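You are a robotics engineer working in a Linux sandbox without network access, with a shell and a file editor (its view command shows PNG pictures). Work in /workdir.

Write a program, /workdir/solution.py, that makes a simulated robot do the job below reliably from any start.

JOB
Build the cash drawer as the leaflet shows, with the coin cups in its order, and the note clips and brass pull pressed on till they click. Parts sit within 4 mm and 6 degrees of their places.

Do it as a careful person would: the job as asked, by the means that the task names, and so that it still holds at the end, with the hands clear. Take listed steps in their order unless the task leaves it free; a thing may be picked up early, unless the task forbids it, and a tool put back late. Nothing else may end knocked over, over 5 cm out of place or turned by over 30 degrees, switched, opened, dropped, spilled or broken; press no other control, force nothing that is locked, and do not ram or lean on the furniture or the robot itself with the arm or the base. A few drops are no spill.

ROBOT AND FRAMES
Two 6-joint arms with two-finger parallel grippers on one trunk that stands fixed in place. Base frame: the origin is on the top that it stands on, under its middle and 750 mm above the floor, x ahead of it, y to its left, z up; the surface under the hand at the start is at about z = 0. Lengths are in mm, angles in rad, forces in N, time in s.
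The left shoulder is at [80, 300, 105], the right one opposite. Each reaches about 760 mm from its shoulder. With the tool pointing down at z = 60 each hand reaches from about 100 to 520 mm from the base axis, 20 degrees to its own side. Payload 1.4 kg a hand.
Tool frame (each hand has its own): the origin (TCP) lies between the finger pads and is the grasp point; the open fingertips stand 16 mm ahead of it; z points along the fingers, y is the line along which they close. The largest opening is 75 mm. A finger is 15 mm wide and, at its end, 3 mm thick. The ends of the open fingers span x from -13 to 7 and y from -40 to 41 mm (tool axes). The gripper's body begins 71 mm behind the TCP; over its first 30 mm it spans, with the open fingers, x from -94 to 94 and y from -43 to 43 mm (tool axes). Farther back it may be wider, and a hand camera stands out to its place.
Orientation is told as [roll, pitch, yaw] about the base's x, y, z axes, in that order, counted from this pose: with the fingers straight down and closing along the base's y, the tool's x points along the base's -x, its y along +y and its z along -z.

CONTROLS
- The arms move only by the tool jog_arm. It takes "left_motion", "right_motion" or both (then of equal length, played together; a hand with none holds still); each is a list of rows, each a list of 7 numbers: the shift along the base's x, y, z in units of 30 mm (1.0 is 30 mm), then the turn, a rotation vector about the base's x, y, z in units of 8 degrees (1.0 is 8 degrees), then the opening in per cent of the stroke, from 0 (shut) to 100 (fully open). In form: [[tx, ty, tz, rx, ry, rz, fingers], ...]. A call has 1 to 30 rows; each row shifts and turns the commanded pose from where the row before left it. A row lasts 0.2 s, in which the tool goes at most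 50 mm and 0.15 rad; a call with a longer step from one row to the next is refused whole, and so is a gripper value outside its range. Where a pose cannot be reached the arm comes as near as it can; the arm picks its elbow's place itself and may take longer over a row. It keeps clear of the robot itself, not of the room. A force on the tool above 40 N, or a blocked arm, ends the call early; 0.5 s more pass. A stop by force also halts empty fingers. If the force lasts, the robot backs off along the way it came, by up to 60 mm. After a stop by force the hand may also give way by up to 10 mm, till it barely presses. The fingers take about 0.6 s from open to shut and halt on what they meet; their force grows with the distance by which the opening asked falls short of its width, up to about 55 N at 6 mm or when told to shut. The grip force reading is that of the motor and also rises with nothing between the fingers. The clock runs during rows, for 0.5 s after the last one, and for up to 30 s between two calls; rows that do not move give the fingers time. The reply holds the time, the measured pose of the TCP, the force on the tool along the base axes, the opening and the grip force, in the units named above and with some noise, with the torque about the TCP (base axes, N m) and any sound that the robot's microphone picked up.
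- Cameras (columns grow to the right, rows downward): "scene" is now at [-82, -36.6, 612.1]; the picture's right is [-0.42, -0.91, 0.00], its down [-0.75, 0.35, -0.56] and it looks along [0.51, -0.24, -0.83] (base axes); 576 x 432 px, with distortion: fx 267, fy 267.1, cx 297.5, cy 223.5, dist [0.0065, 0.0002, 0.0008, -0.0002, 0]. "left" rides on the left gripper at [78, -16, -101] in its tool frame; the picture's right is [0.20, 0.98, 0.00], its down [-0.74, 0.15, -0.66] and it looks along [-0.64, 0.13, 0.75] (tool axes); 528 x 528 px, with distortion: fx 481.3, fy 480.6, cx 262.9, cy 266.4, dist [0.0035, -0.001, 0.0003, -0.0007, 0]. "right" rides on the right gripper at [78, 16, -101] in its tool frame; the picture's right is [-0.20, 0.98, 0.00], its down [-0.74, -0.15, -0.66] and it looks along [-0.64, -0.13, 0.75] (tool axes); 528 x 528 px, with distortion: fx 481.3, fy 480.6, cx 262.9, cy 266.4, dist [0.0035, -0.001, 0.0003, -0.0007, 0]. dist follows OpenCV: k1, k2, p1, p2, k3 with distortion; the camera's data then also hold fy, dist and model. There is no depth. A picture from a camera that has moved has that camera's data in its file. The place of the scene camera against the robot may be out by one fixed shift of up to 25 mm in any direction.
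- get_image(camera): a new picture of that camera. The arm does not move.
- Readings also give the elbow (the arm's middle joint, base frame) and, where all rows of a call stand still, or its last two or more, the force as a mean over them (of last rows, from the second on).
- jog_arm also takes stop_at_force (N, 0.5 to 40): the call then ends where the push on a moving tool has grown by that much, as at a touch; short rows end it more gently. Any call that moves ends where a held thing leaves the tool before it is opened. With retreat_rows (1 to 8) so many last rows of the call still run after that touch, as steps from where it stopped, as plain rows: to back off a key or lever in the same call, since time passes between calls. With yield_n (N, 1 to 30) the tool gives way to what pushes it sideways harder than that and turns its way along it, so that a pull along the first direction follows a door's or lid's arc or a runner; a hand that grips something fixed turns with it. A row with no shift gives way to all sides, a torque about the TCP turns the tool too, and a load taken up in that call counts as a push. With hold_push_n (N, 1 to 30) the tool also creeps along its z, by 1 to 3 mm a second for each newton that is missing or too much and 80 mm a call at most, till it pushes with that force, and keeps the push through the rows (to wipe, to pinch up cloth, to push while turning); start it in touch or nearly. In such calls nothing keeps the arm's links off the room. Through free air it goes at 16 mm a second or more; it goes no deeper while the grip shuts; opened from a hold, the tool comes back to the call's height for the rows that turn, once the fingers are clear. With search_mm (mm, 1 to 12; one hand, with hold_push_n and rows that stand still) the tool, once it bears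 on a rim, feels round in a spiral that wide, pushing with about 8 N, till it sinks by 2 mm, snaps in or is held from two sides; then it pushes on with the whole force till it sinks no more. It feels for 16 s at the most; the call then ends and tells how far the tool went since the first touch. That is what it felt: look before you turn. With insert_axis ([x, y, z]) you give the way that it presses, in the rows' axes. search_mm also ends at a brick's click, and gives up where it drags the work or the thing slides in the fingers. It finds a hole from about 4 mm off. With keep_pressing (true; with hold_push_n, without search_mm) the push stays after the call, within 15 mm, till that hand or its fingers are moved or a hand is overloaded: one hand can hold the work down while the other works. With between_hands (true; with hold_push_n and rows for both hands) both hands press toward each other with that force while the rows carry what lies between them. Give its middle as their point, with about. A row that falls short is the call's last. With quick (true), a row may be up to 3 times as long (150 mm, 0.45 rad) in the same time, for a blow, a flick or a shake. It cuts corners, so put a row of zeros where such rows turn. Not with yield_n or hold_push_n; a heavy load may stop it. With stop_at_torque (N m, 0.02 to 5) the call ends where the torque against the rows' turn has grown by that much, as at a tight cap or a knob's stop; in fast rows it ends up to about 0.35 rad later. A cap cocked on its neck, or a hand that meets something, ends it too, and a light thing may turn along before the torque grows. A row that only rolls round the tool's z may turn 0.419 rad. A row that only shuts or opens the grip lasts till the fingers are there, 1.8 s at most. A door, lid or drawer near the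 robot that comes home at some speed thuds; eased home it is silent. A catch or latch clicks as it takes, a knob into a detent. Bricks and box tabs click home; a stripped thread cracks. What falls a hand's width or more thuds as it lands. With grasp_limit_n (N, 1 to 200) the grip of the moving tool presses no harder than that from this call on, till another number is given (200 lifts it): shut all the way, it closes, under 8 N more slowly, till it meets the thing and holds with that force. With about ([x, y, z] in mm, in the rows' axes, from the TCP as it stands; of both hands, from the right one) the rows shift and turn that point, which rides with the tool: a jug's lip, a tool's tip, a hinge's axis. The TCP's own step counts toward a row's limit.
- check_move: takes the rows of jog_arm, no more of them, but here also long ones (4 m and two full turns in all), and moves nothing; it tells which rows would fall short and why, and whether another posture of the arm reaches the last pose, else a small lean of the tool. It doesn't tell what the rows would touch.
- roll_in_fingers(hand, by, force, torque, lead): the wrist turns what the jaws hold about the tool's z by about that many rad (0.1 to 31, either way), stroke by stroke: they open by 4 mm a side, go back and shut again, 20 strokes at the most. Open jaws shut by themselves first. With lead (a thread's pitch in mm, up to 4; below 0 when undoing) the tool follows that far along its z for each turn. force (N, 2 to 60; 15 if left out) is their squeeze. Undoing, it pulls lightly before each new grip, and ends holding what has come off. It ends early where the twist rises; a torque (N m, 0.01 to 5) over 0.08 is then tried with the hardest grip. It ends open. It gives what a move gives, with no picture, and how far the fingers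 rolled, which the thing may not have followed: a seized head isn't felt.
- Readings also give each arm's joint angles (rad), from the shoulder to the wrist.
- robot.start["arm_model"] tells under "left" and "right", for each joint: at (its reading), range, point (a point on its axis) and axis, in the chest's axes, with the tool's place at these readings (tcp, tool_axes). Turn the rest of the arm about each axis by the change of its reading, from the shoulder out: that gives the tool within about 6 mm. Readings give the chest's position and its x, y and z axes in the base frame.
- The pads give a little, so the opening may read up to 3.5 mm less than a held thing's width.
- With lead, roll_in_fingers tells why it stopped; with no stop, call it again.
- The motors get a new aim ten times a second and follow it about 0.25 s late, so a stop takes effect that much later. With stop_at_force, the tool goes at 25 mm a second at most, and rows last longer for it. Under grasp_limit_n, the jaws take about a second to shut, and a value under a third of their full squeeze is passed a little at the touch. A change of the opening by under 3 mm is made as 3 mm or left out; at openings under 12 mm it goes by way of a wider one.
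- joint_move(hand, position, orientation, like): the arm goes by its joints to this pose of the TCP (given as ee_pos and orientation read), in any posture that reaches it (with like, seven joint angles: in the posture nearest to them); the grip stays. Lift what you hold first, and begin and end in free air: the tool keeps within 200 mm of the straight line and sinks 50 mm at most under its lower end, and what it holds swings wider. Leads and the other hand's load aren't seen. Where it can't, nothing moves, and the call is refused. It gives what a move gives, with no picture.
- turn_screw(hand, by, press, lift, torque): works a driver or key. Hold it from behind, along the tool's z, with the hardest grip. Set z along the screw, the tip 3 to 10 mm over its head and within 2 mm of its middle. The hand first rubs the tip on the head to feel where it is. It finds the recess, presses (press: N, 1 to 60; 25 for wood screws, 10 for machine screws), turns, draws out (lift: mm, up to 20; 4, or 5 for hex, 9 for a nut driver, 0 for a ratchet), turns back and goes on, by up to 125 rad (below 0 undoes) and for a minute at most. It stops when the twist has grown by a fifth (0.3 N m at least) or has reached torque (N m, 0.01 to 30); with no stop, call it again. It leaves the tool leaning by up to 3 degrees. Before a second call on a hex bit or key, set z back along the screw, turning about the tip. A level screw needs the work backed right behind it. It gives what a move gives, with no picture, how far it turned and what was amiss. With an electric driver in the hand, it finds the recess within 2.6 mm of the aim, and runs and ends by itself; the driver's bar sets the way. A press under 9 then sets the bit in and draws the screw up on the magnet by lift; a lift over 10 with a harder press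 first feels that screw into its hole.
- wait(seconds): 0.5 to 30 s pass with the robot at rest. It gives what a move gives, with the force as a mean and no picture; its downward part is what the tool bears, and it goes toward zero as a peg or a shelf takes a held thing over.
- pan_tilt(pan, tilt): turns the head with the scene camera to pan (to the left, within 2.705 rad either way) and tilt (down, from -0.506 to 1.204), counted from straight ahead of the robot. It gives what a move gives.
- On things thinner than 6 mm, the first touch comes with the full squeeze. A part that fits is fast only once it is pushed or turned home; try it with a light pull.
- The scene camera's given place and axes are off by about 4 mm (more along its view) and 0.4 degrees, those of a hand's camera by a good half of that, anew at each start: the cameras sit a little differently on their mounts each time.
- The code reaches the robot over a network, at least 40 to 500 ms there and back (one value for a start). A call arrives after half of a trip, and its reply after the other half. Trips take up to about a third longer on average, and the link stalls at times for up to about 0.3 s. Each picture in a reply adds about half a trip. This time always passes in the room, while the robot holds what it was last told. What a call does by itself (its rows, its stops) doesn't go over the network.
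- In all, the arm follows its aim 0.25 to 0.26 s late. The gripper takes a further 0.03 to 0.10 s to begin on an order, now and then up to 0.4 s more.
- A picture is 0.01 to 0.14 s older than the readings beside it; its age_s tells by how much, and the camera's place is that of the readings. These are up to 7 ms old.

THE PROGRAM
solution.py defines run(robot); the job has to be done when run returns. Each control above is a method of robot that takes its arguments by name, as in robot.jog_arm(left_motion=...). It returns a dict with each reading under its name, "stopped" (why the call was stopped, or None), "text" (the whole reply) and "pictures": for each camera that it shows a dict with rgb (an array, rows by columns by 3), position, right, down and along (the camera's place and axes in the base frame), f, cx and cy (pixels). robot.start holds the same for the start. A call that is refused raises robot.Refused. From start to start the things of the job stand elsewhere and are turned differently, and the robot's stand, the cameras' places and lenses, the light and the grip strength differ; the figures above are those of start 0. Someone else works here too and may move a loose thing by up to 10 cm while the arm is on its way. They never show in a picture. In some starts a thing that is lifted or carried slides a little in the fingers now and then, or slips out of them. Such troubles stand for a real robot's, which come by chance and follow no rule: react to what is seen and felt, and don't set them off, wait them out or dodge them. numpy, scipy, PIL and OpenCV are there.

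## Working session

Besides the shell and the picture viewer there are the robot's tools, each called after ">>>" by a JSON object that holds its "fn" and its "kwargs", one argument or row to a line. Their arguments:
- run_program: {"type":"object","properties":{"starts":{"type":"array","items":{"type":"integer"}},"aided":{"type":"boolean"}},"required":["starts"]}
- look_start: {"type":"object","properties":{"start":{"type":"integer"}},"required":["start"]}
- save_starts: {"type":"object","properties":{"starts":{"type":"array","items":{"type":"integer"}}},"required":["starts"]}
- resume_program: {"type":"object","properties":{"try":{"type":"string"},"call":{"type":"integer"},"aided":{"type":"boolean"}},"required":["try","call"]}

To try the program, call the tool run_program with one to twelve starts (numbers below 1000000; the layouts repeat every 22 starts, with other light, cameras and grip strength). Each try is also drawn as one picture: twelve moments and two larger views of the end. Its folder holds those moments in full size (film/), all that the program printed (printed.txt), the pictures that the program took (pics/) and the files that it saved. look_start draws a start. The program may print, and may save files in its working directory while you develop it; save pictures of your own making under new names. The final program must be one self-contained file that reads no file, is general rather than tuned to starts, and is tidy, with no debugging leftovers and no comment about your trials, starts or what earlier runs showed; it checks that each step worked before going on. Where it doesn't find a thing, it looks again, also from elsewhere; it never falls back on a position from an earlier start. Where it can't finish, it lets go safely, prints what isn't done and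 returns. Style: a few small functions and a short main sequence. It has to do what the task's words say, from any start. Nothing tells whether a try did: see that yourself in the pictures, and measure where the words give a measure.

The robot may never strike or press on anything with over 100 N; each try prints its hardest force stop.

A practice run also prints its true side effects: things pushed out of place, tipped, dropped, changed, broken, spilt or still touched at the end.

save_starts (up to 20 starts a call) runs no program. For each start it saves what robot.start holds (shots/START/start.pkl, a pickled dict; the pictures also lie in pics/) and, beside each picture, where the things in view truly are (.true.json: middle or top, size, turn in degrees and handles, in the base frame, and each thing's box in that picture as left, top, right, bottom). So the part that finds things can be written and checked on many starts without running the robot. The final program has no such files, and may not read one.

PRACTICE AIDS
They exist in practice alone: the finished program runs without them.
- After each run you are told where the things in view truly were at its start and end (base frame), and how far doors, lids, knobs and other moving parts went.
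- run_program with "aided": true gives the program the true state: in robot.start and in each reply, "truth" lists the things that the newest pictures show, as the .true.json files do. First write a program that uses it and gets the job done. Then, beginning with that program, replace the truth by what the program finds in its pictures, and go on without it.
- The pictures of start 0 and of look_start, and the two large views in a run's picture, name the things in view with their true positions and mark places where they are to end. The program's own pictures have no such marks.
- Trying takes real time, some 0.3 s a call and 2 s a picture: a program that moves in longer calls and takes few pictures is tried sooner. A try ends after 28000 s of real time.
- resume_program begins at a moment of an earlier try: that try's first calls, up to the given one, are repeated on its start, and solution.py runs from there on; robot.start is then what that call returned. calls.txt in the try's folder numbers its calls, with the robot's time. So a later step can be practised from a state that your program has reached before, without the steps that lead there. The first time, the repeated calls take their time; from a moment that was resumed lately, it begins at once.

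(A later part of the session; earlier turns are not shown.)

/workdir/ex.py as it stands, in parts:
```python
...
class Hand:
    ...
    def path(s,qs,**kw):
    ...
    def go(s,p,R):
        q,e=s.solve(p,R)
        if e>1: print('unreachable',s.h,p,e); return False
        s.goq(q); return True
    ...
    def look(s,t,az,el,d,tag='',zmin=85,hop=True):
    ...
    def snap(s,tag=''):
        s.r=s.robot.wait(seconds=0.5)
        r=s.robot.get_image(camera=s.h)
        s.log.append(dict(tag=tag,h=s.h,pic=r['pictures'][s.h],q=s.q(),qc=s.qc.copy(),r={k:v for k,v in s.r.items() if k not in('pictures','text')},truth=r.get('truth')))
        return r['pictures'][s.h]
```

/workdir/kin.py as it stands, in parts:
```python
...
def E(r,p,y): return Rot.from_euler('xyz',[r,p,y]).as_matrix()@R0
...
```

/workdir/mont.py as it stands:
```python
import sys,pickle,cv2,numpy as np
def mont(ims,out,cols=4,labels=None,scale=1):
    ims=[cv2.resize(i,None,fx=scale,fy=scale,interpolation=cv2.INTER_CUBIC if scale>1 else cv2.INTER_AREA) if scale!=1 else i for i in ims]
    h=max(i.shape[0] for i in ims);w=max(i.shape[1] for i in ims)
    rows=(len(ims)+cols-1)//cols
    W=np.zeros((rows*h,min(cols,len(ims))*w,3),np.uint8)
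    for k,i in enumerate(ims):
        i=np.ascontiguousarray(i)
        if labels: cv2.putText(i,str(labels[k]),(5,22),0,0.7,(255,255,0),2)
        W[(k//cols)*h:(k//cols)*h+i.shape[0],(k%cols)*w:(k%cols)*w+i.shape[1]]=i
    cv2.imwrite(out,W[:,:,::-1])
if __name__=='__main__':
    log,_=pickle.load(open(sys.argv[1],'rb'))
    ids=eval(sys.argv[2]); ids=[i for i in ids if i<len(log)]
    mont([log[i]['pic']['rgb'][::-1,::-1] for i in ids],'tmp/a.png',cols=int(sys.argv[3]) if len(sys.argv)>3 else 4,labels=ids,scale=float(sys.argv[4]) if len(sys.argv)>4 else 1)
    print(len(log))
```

View /workdir/tmp/b.png

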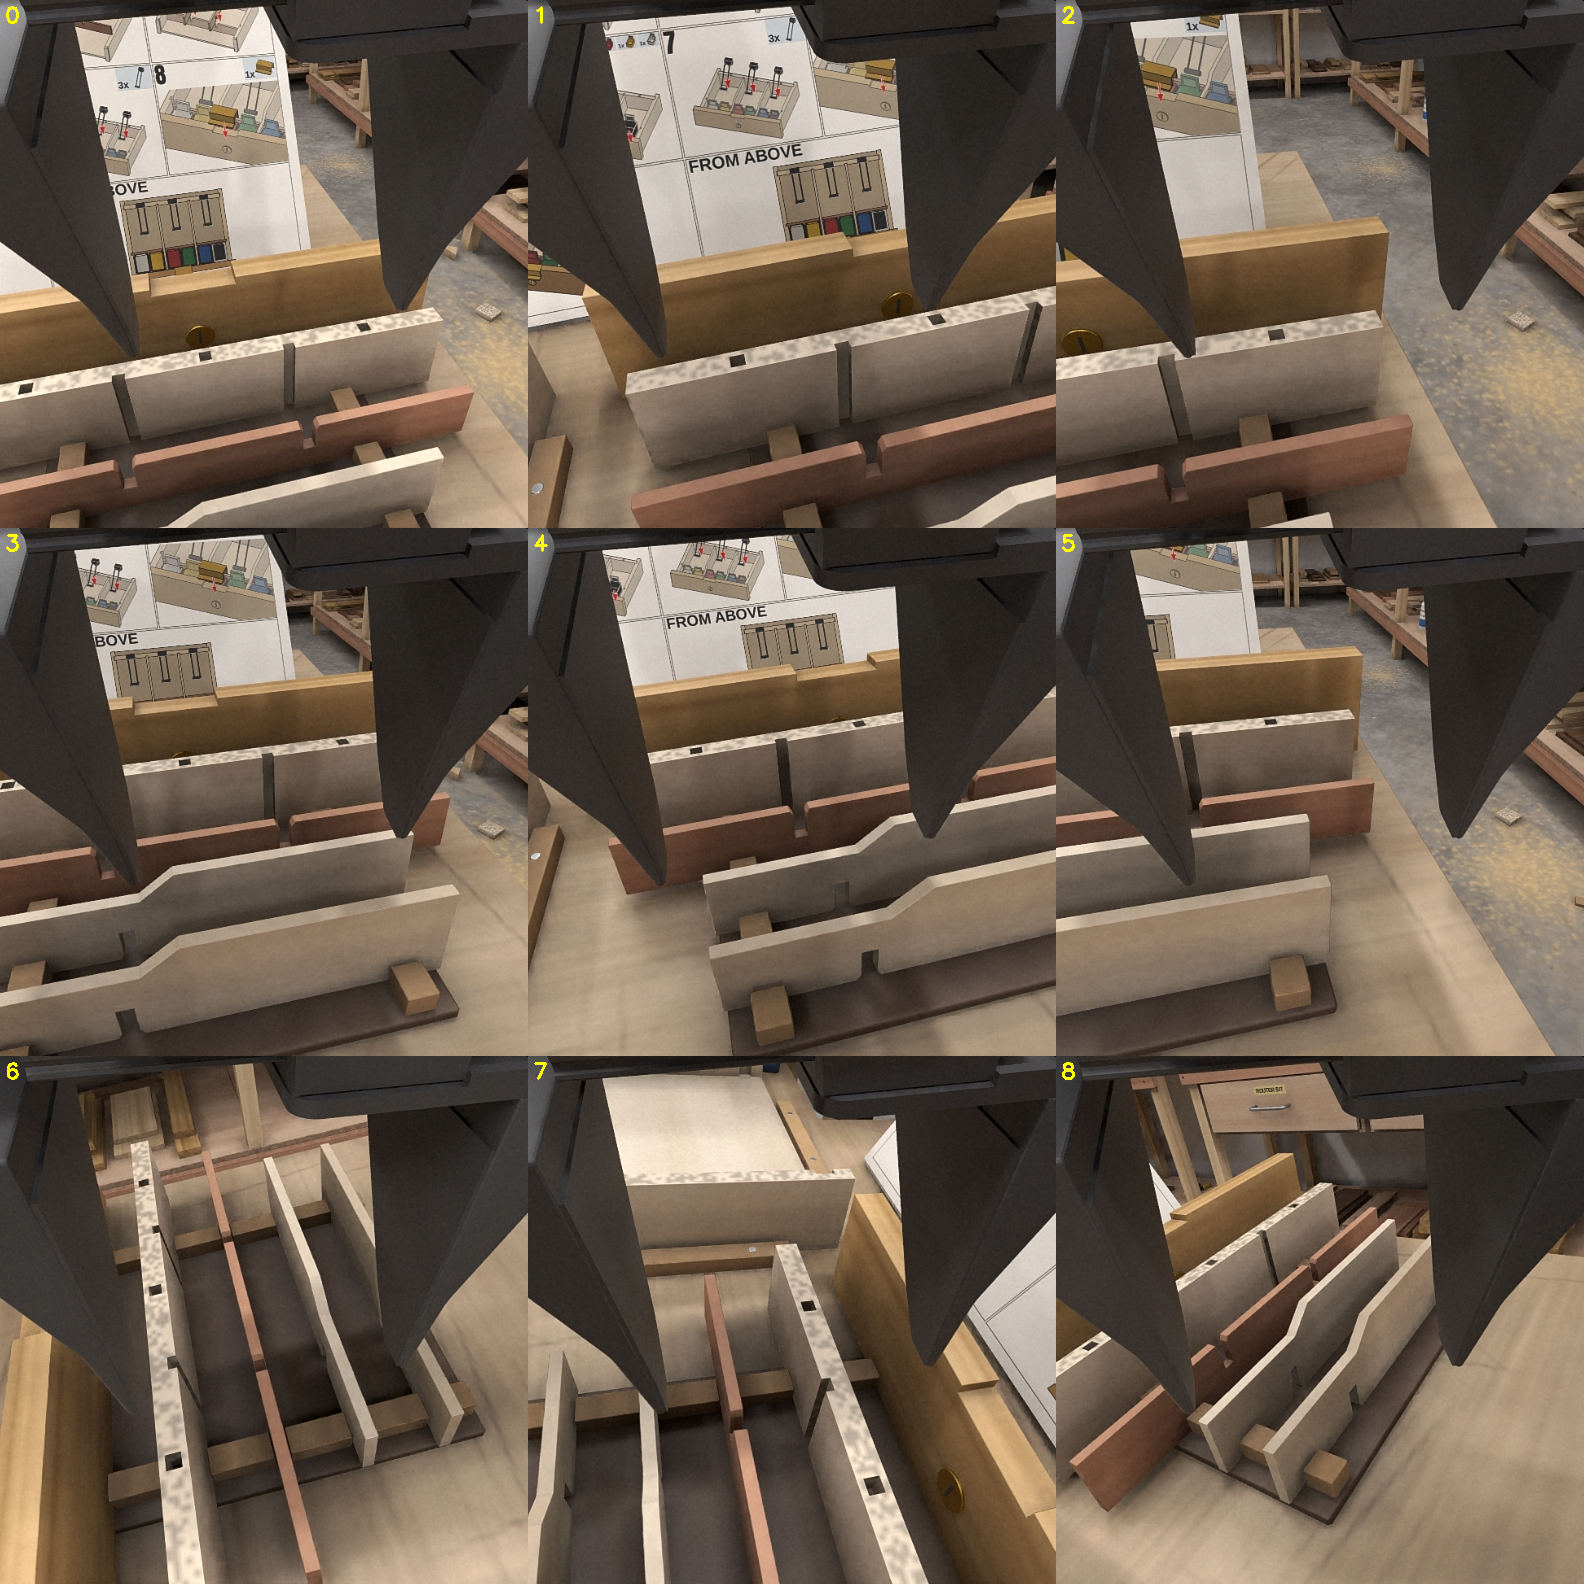

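View /workdir/tmp/c.png

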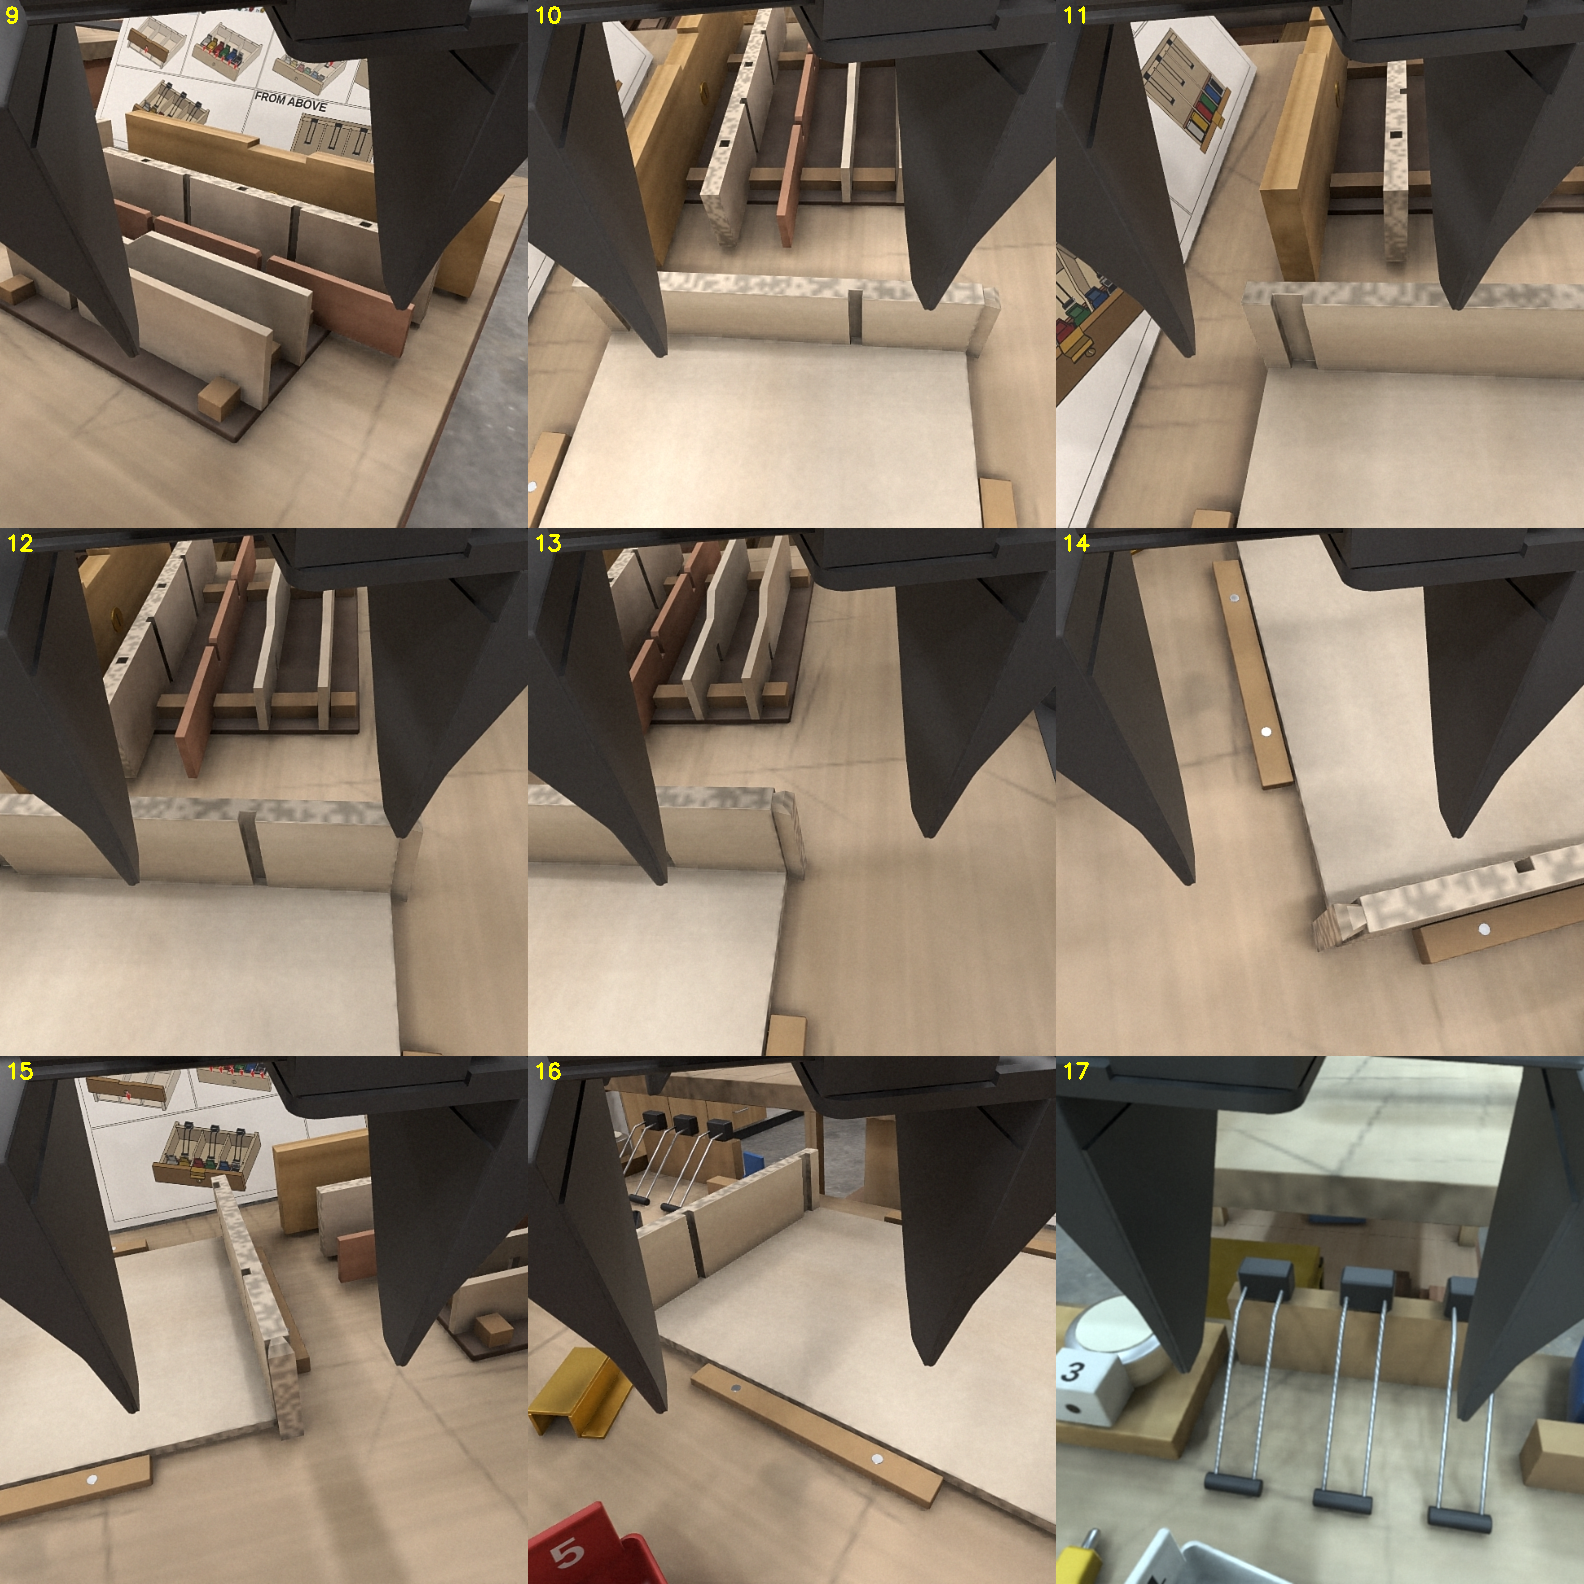

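View /workdir/tmp/a.png

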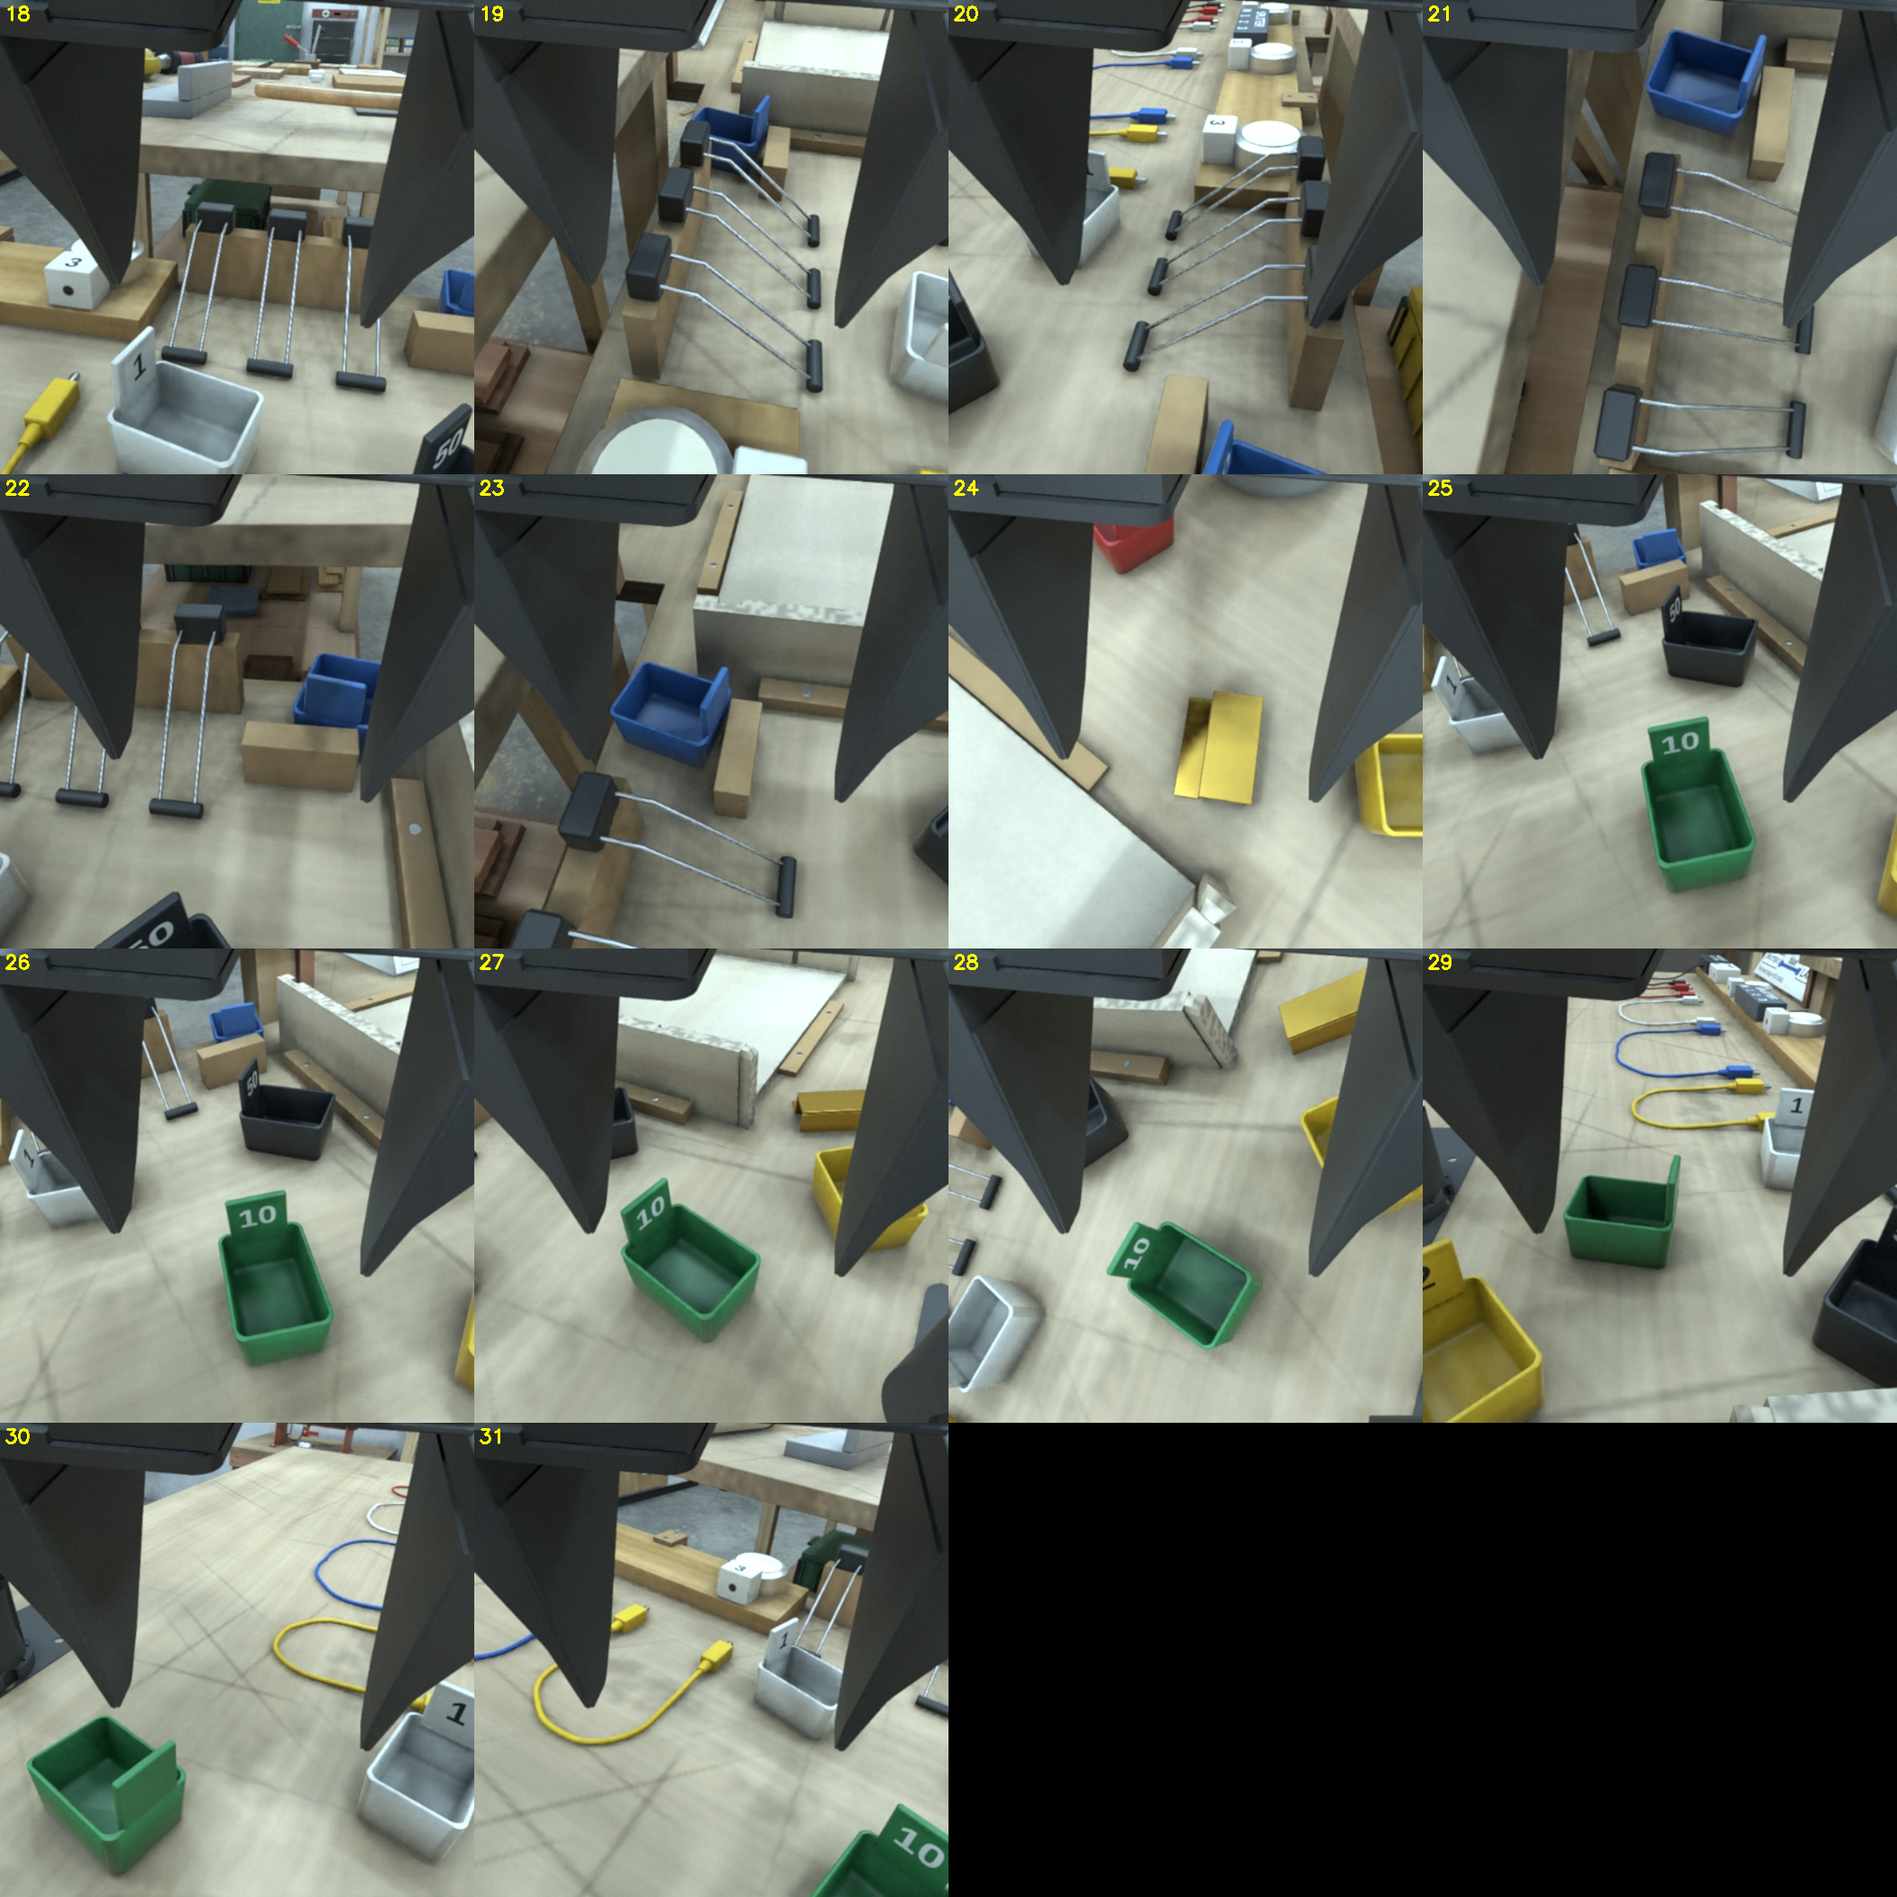

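```bash
cd /workdir
python3 - <<'EOF'
import pickle,cv2,numpy as np
from mont import mont
log,_=pickle.load(open('runs/005_start3/log.pkl','rb'))
def crop(i,x,y,s): return cv2.resize(np.ascontiguousarray(log[i]['pic']['rgb'][::-1,::-1][y:y+s,x:x+s]),(480,480),interpolation=cv2.INTER_CUBIC)
mont([crop(11,175,265,120),crop(12,190,260,120),crop(13,190,245,120),crop(14,235,335,120),crop(15,225,265,120),crop(24,220,408,120),crop(1,290,320,160),crop(4,160,290,200)],'tmp/a.png')
ims=[]
import json
for s in [11,13,14,18,17,12,0,2]:
    d=pickle.load(open(f'shots/{s}/start.pkl','rb'))
    t=json.load(open(f'shots/{s}/pics/000_scene.true.json'))['things']
    b=np.array([e['box'] for e in t if ('clip' in e['name'] or 'pull' in e['name']) and 'box' in e])
    c=((b[:,0].min()+b[:,2].max())//2,(b[:,1].min()+b[:,3].max())//2)
    x=max(0,c[0]-80);y=max(0,c[1]-80)
    ims.append(cv2.resize(d['pictures']['scene']['rgb'][y:y+160,x:x+160],(480,480),interpolation=cv2.INTER_CUBIC))
mont(ims,'tmp/b.png',labels=[11,13,14,18,17,12,0,2])
EOF
```

```text
(no output)
```

View /workdir/tmp/a.png

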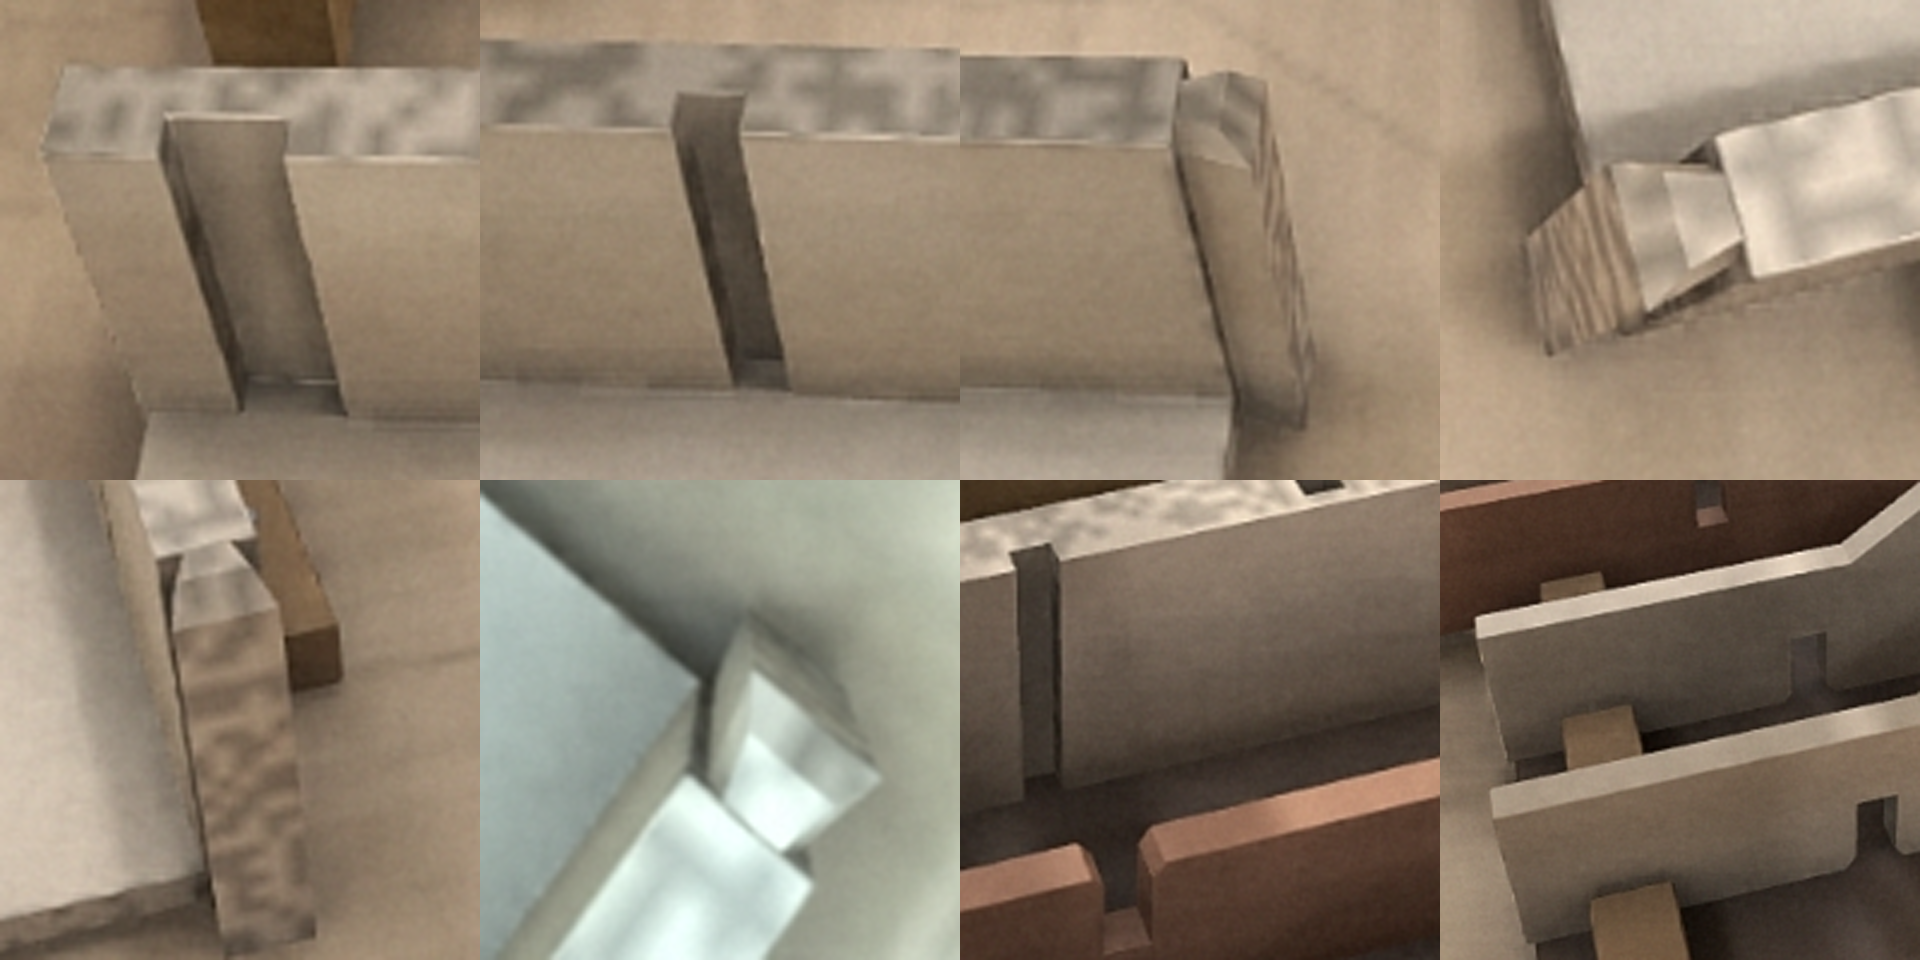

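View /workdir/tmp/b.png

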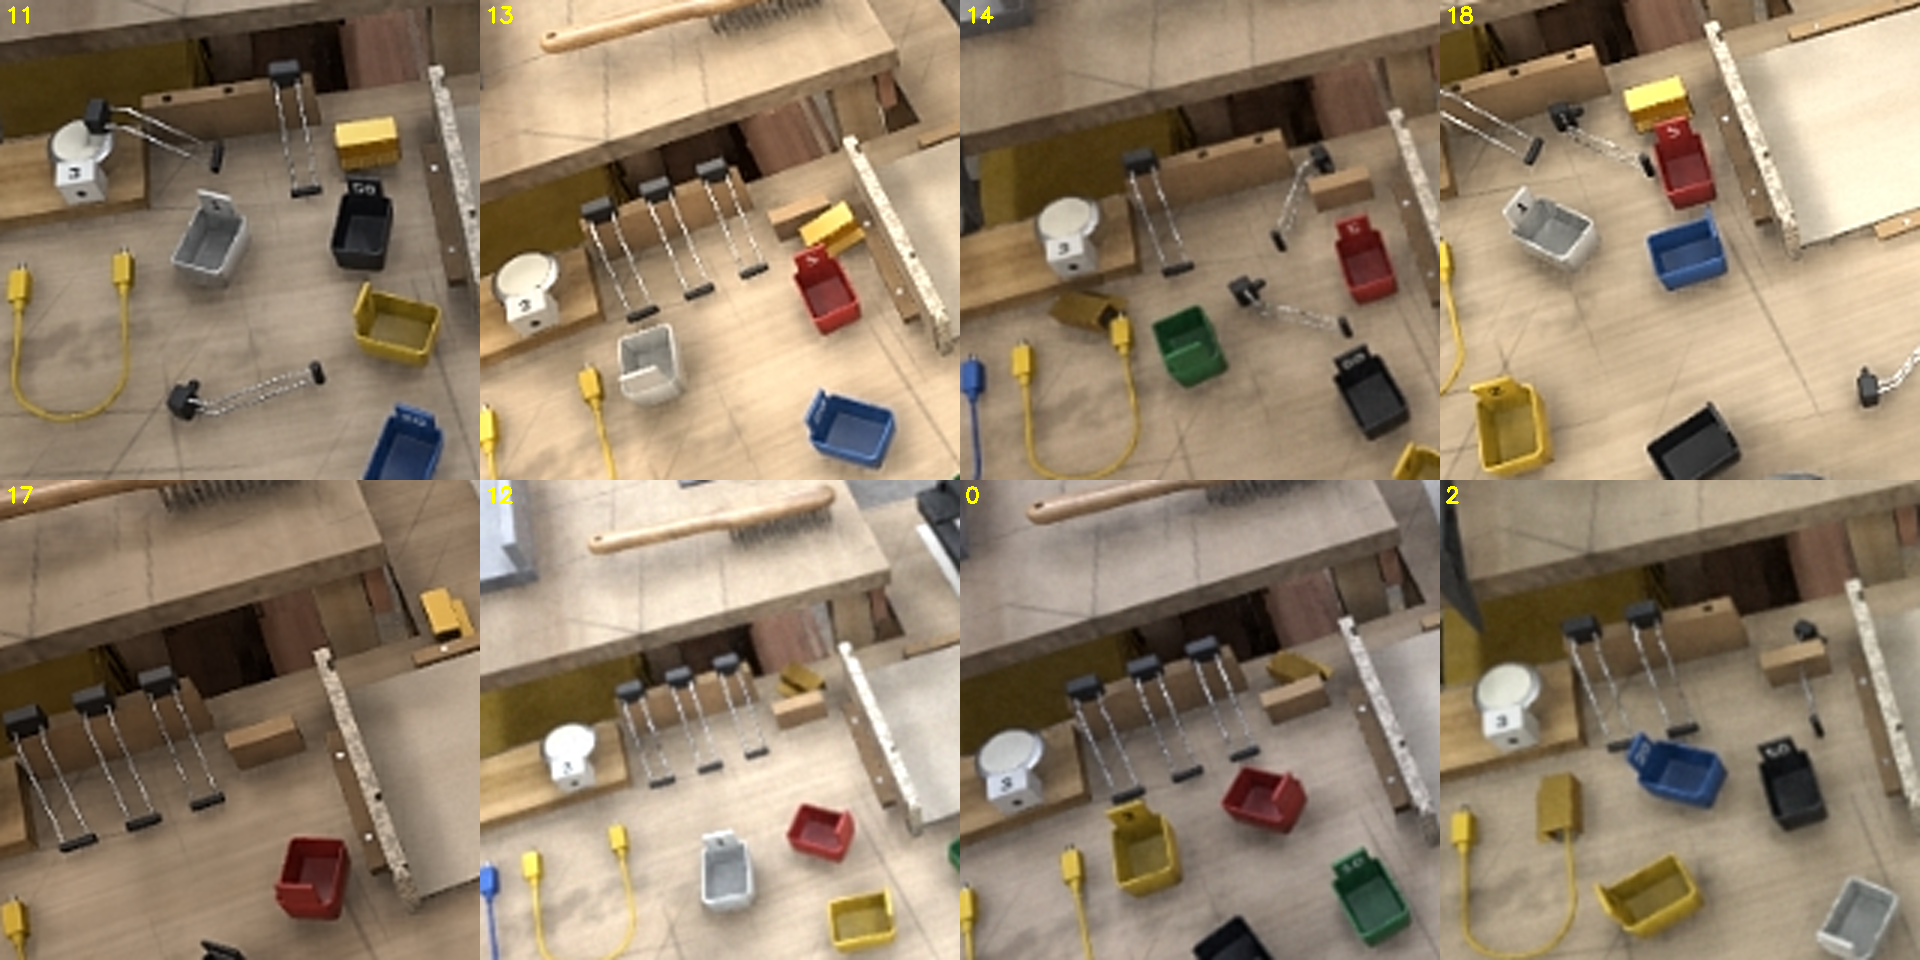

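```bash
cd /workdir; python3 - <<'EOF'
import pickle,numpy as np
np.set_printoptions(precision=4,suppress=True,linewidth=150)
from kin import *
for s in range(8):
    d=pickle.load(open(f'shots/{s}/start.pkl','rb'))
    p=d['pictures']
    print(s,p['scene']['position'],d['head pan, tilt'],p['scene']['f'],p['scene']['dist'],p['scene']['rgb'].shape,d['chest position'])
    for h in ('left','right'):
        R=E(*d[h+'_orientation']);c=p[h]
        print('   ',h,R.T@(c['position']-d[h+'_ee_pos']),R.T@c['along'],R.T@c['right'],c['f'],c['cx'],c['cy'],c['dist'],c['rgb'].shape)
EOF
cat > solution.py <<'EOF'
import sys; sys.path.insert(0,'/workdir')
from ex import *
def run(robot):
    R=Hand(robot,'right');L=Hand(robot,'left')
    L.go([330,420,150],E(0,0,0))
    # front of start 1 stands loose, its back towards the robot... look at it from several sides
    R.go([330,-330,150],E(0,0,0))
    for t,az,el,d in [([150,-570,35],-150,40,230),([150,-570,35],-120,50,230),([150,-570,60],-90,75,220),([141,-500,35],-140,45,260),([135,-570,35],-50,45,230),([135,-570,35],-20,40,250),([141,-439,45],-150,50,230),([141,-439,45],-30,50,230),
        ([330,-7,13],0,55,220),([330,-7,13],90,55,220),([330,-7,13],45,55,220),([330,-7,13],130,60,220),([365,-7,13],90,80,200),([330,-7,13],-40,55,220)]:
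        R.look(t,az,el,d,'r',zmin=60)
    R.go([330,-200,140],E(0,0,0))
    R.go([330,-215,100],E(0,0,0))
    for g in (100,75,50,25,0):
        R.g=g; R.path([R.qc]*4); R.snap('g%d'%g)
    # arm error survey over the case
    R.g=100
    rng=np.random.default_rng(0)
    for k in range(40):
        t=[339+rng.uniform(-90,90),-215+rng.choice([-110,110]),30]
        R.look(t,rng.uniform(-100,130),rng.uniform(45,75),rng.uniform(220,330),'cal',zmin=95)
    pickle.dump((R.log+L.log,robot.start),open('log.pkl','wb'))
EOF
```

```text
0 [-82.  -36.6 612.1] [-0.438, 0.972] 267.0 [ 0.0065  0.0002  0.0008 -0.0002  0.    ] (432, 576, 3) [0.1, -0.0, 105.0]
    left [  78.2862  -16.2054 -101.4262] [-0.6408  0.1333  0.756 ] [ 0.2037  0.9791 -0.0001] 481.3 262.9 266.4 [ 0.0035 -0.001   0.0003 -0.0007  0.    ] (528, 528, 3)
    right [  79.0378   17.0349 -101.4121] [-0.6419 -0.1331  0.7552] [-0.2028  0.9792  0.0001] 481.3 262.9 266.4 [ 0.0035 -0.001   0.0003 -0.0007  0.    ] (528, 528, 3)
1 [-99.1 -32.8 597.3] [-0.494, 1.162] 238.6 [ 0.0065  0.0002  0.0008 -0.0002  0.    ] (432, 576, 3) [0.1, -0.0, 104.9]
    left [  77.982   -16.2064 -101.2914] [-0.6438  0.1317  0.7537] [0.2015 0.9795 0.0009] 481.3 262.9 266.4 [ 0.0035 -0.001   0.0003 -0.0007  0.    ] (528, 528, 3)
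    right [  79.2004   15.9237 -101.4177] [-0.6426 -0.1346  0.7543] [-0.2048  0.9788  0.0002] 481.3 262.9 266.4 [ 0.0035 -0.001   0.0003 -0.0007  0.    ] (528, 528, 3)
2 [-93.7 -20.  597.4] [-0.293, 1.161] 260.3 [ 0.0065  0.0002  0.0008 -0.0002  0.    ] (432, 576, 3) [-0.1, 0.1, 105.2]
    left [  78.227   -15.7779 -101.2866] [-0.6444  0.1315  0.7534] [0.202  0.9793 0.0018] 481.3 262.9 266.4 [ 0.0035 -0.001   0.0003 -0.0007  0.    ] (528, 528, 3)
    right [  77.0161   16.34   -101.1663] [-0.6438 -0.1347  0.7532] [-0.2039  0.979   0.0008] 481.3 262.9 266.4 [ 0.0035 -0.001   0.0003 -0.0007  0.    ] (528, 528, 3)
3 [-80.4  -8.5 606.1] [-0.106, 1.044] 302.6 [ 0.0065  0.0002  0.0008 -0.0002  0.    ] (432, 576, 3) [0.0, 0.1, 105.1]
    left [  78.1894  -15.9283 -101.1166] [-0.6434  0.1319  0.754 ] [0.202  0.9794 0.0011] 481.3 262.9 266.4 [ 0.0035 -0.001   0.0003 -0.0007  0.    ] (528, 528, 3)
    right [  77.3488   16.8866 -101.3202] [-0.6431 -0.1335  0.754 ] [-0.2035  0.9791 -0.0003] 481.3 262.9 266.4 [ 0.0035 -0.001   0.0003 -0.0007  0.    ] (528, 528, 3)
4 [-80.5   1.5 605.6] [0.019, 1.049] 223.8 [ 0.0065  0.0002  0.0008 -0.0002  0.    ] (432, 576, 3) [-0.1, -0.2, 105.0]
    left [  78.447   -16.3566 -101.0621] [-0.6422  0.1322  0.7549] [0.2025 0.9793 0.0008] 481.3 262.9 266.4 [ 0.0035 -0.001   0.0003 -0.0007  0.    ] (528, 528, 3)
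    right [  79.0503   16.075  -101.3608] [-0.6417 -0.1323  0.7555] [-0.2023  0.9793 -0.0003] 481.3 262.9 266.4 [ 0.0035 -0.001   0.0003 -0.0007  0.    ] (528, 528, 3)
5 [-84.7 -21.5 604.6] [-0.279, 1.063] 228.0 [ 0.0065  0.0002  0.0008 -0.0002  0.    ] (432, 576, 3) [-0.0, -0.1, 105.1]
    left [  78.3085  -16.0525 -101.2367] [-0.6429  0.1325  0.7544] [ 0.2014  0.9795 -0.0002] 481.3 262.9 266.4 [ 0.0035 -0.001   0.0003 -0.0007  0.    ] (528, 528, 3)
    right [  78.349    15.6041 -101.0742] [-0.6424 -0.1329  0.7548] [-0.2032  0.9792 -0.0004] 481.3 262.9 266.4 [ 0.0035 -0.001   0.0003 -0.0007  0.    ] (528, 528, 3)
6 [-87.7 -12.9 600.5] [-0.176, 1.117] 238.5 [ 0.0065  0.0002  0.0008 -0.0002  0.    ] (432, 576, 3) [0.1, 0.0, 104.8]
    left [  78.1967  -16.4265 -101.2794] [-0.6423  0.1329  0.7548] [0.2036 0.979  0.0008] 481.3 262.9 266.4 [ 0.0035 -0.001   0.0003 -0.0007  0.    ] (528, 528, 3)
    right [  78.2643   15.0136 -101.4697] [-0.6428 -0.1338  0.7543] [-0.2036  0.9791  0.0001] 481.3 262.9 266.4 [ 0.0035 -0.001   0.0003 -0.0007  0.    ] (528, 528, 3)
7 [-88.5  13.  600. ] [0.18, 1.124] 229.3 [ 0.0065  0.0002  0.0008 -0.0002  0.    ] (432, 576, 3) [0.0, -0.1, 105.1]
    left [  78.1978  -16.1344 -101.253 ] [-0.6431  0.1348  0.7537] [ 0.2026  0.9793 -0.0024] 481.3 262.9 266.4 [ 0.0035 -0.001   0.0003 -0.0007  0.    ] (528, 528, 3)
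    right [  79.3117   16.3068 -101.1144] [-0.644  -0.1314  0.7537] [-0.2021  0.9794 -0.002 ] 481.3 262.9 266.4 [ 0.0035 -0.001   0.0003 -0.0007  0.    ] (528, 528, 3)
```

>>> {"fn": "run_program", "kwargs": {
  "starts": [1]
}}

```text
start 1: the program ran to its end; ended at 272 s after 139 calls; force stops 0; side effects: none; picture: runs/006_start1/film.png
truly, at the start (base frame, mm): notched cross rail middle [346.0, -560.0, 23.0], turned -90.0 degrees; drawer divider middle [270.0, -560.0, 29.0], turned -90.0 degrees; drawer divider middle [308.0, -560.0, 29.0], turned -90.0 degrees; grooved back board middle [388.0, -560.0, 32.0], turned -90.0 degrees; oak drawer front middle [141.0, -439.0, 35.0], turned 95.0 degrees; coin cup middle [311.0, 138.0, 27.0], turned 168.0 degrees; coin cup middle [173.0, -68.0, 27.0], turned 92.0 degrees; coin cup middle [107.0, 131.0, 27.0], turned -140.0 degrees; coin cup middle [144.0, -199.0, 27.0], turned 61.0 degrees; coin cup middle [225.0, 77.0, 27.0], turned -93.0 degrees; coin cup middle [88.0, -64.0, 27.0], turned 94.0 degrees; note clip middle [426.0, 150.0, 34.0], turned -90.0 degrees; note clip middle [426.0, 100.0, 34.0], turned -90.0 degrees; note clip middle [330.0, -7.0, 13.0], turned 86.0 degrees; brass edge pull middle [238.0, 161.0, 9.0], turned 0.0 degrees; yellow plug middle [331.0, 280.0, 7.0], turned -90.0 degrees
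truly, at the end (base frame, mm): notched cross rail middle [346.0, -560.0, 23.0], turned -90.0 degrees; drawer divider middle [308.0, -560.0, 29.0], turned -90.0 degrees; grooved back board middle [388.0, -560.0, 32.0], turned -90.0 degrees; oak drawer front middle [141.0, -439.0, 35.0], turned 95.0 degrees; coin cup middle [311.0, 138.0, 27.0], turned 168.0 degrees; coin cup middle [173.0, -68.0, 27.0], turned 92.0 degrees; coin cup middle [107.0, 131.0, 27.0], turned -140.0 degrees; coin cup middle [144.0, -199.0, 27.0], turned 61.0 degrees; coin cup middle [225.0, 77.0, 27.0], turned -93.0 degrees; coin cup middle [88.0, -64.0, 27.0], turned 94.0 degrees; note clip middle [426.0, 150.0, 34.0], turned -90.0 degrees; note clip middle [426.0, 100.0, 34.0], turned -90.0 degrees; note clip middle [330.0, -7.0, 13.0], turned 86.0 degrees; brass edge pull middle [238.0, 161.0, 9.0], turned 0.0 degrees; blue plug middle [331.0, 490.0, 7.0], turned -90.0 degrees; blue plug middle [331.0, 320.0, 7.0], turned -90.0 degrees
9467522 45.49582906585587 309.45972631202994 190 153
skip cal [413.2960039099899, np.int64(-325), 30] 39.52622842645138 66.88489682951996 279.79874906119653 62 160
skip cal [380.33798035738994, np.int64(-105), 30] -59.59920726141143 70.8953676704966 279.5607342274001 14 163
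skip cal [302.94814029672926, np.int64(-325), 30] -93.48647563654352 48.72849829498692 293.7686856162993 1 148
skip cal [365.494112083365, np.int64(-325), 30] 41.53857564068838 56.5103266278565 329.69309293681323 32 190
skip cal [425.5503609797214, np.int64(-325), 30] 49.60563354159774 65.6534019171282 262.78135663770144 31 143
skip cal [390.677695347963, np.int64(-325), 30] -44.945028111621006 71.29452692432112 226.44248382857137 11 113
skip cal [309.50107089821887, np.int64(-105), 30] 3.5780543293359983 68.88972810861883 245.37064298931222 13 129
skip cal [314.71983028406913, np.int64(-325), 30] -75.7360856988472 63.87324454619127 321.9870008374654 45 195
skip cal [428.1173709423583, np.int64(-105), 30] 118.25704523568604 58.801354179272884 303.35017298391205 140 171
skip cal [338.5360851877714, np.int64(-325), 30] 80.73071116417572 57.439675480670125 300.7931928967602 6 167
skip cal [377.005718038155, np.int64(-105), 30] 114.373727921077 48.44797899842715 300.191662878394 36 152
skip cal [415.9363071524208, np.int64(-105), 30] -96.61754985796506 70.90920270736727 327.9314544072979 52 208
skip cal [421.2978323299734, np.int64(-105), 30] -65.78427718652549 74.17886441468865 317.8929111292573 148 202
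skip cal [397.0272889577527, np.int64(-325), 30] -46.55422848296011 69.05641736154924 321.5883175761817 165 201
skip cal [296.90344901261267, np.int64(-325), 30] 23.954913753102986 58.28258486923595 322.41190475792706 40 187
skip cal [251.87851131424296, np.int64(-105), 30] 74.32873054197847 60.38276169786234 322.20146428767066 45 190
skip cal [323.32134168256067, np.int64(-325), 30] 44.096486356543295 73.77232928092326 260.6344852200849 26 146
skip cal [348.4700718938317, np.int64(-105), 30] 36.6025663710287 70.4487362482518 236.0020892005185 61 121
skip cal [398.3647173500585, np.int64(-105), 30] -97.71045101432286 55.95138473274812 228.6493040882204 40 105
skip cal [366.47062374059493, np.int64(-105), 30] 61.60997625175085 73.31404280826273 233.94988124873726 120 121
skip cal [404.3616367540772, np.int64(-105), 30] 102.70064972966867 60.32119516630936 257.8725304058558 12 134
skip cal [428.0851226689652, np.int64(-105), 30] -57.976152846890635 71.4029436391221 309.35689379223794 116 191
```

```bash
cd /workdir; python3 mont.py runs/006_start1/log.pkl "range(0,16)" 4 0.8
```

```text
34
```

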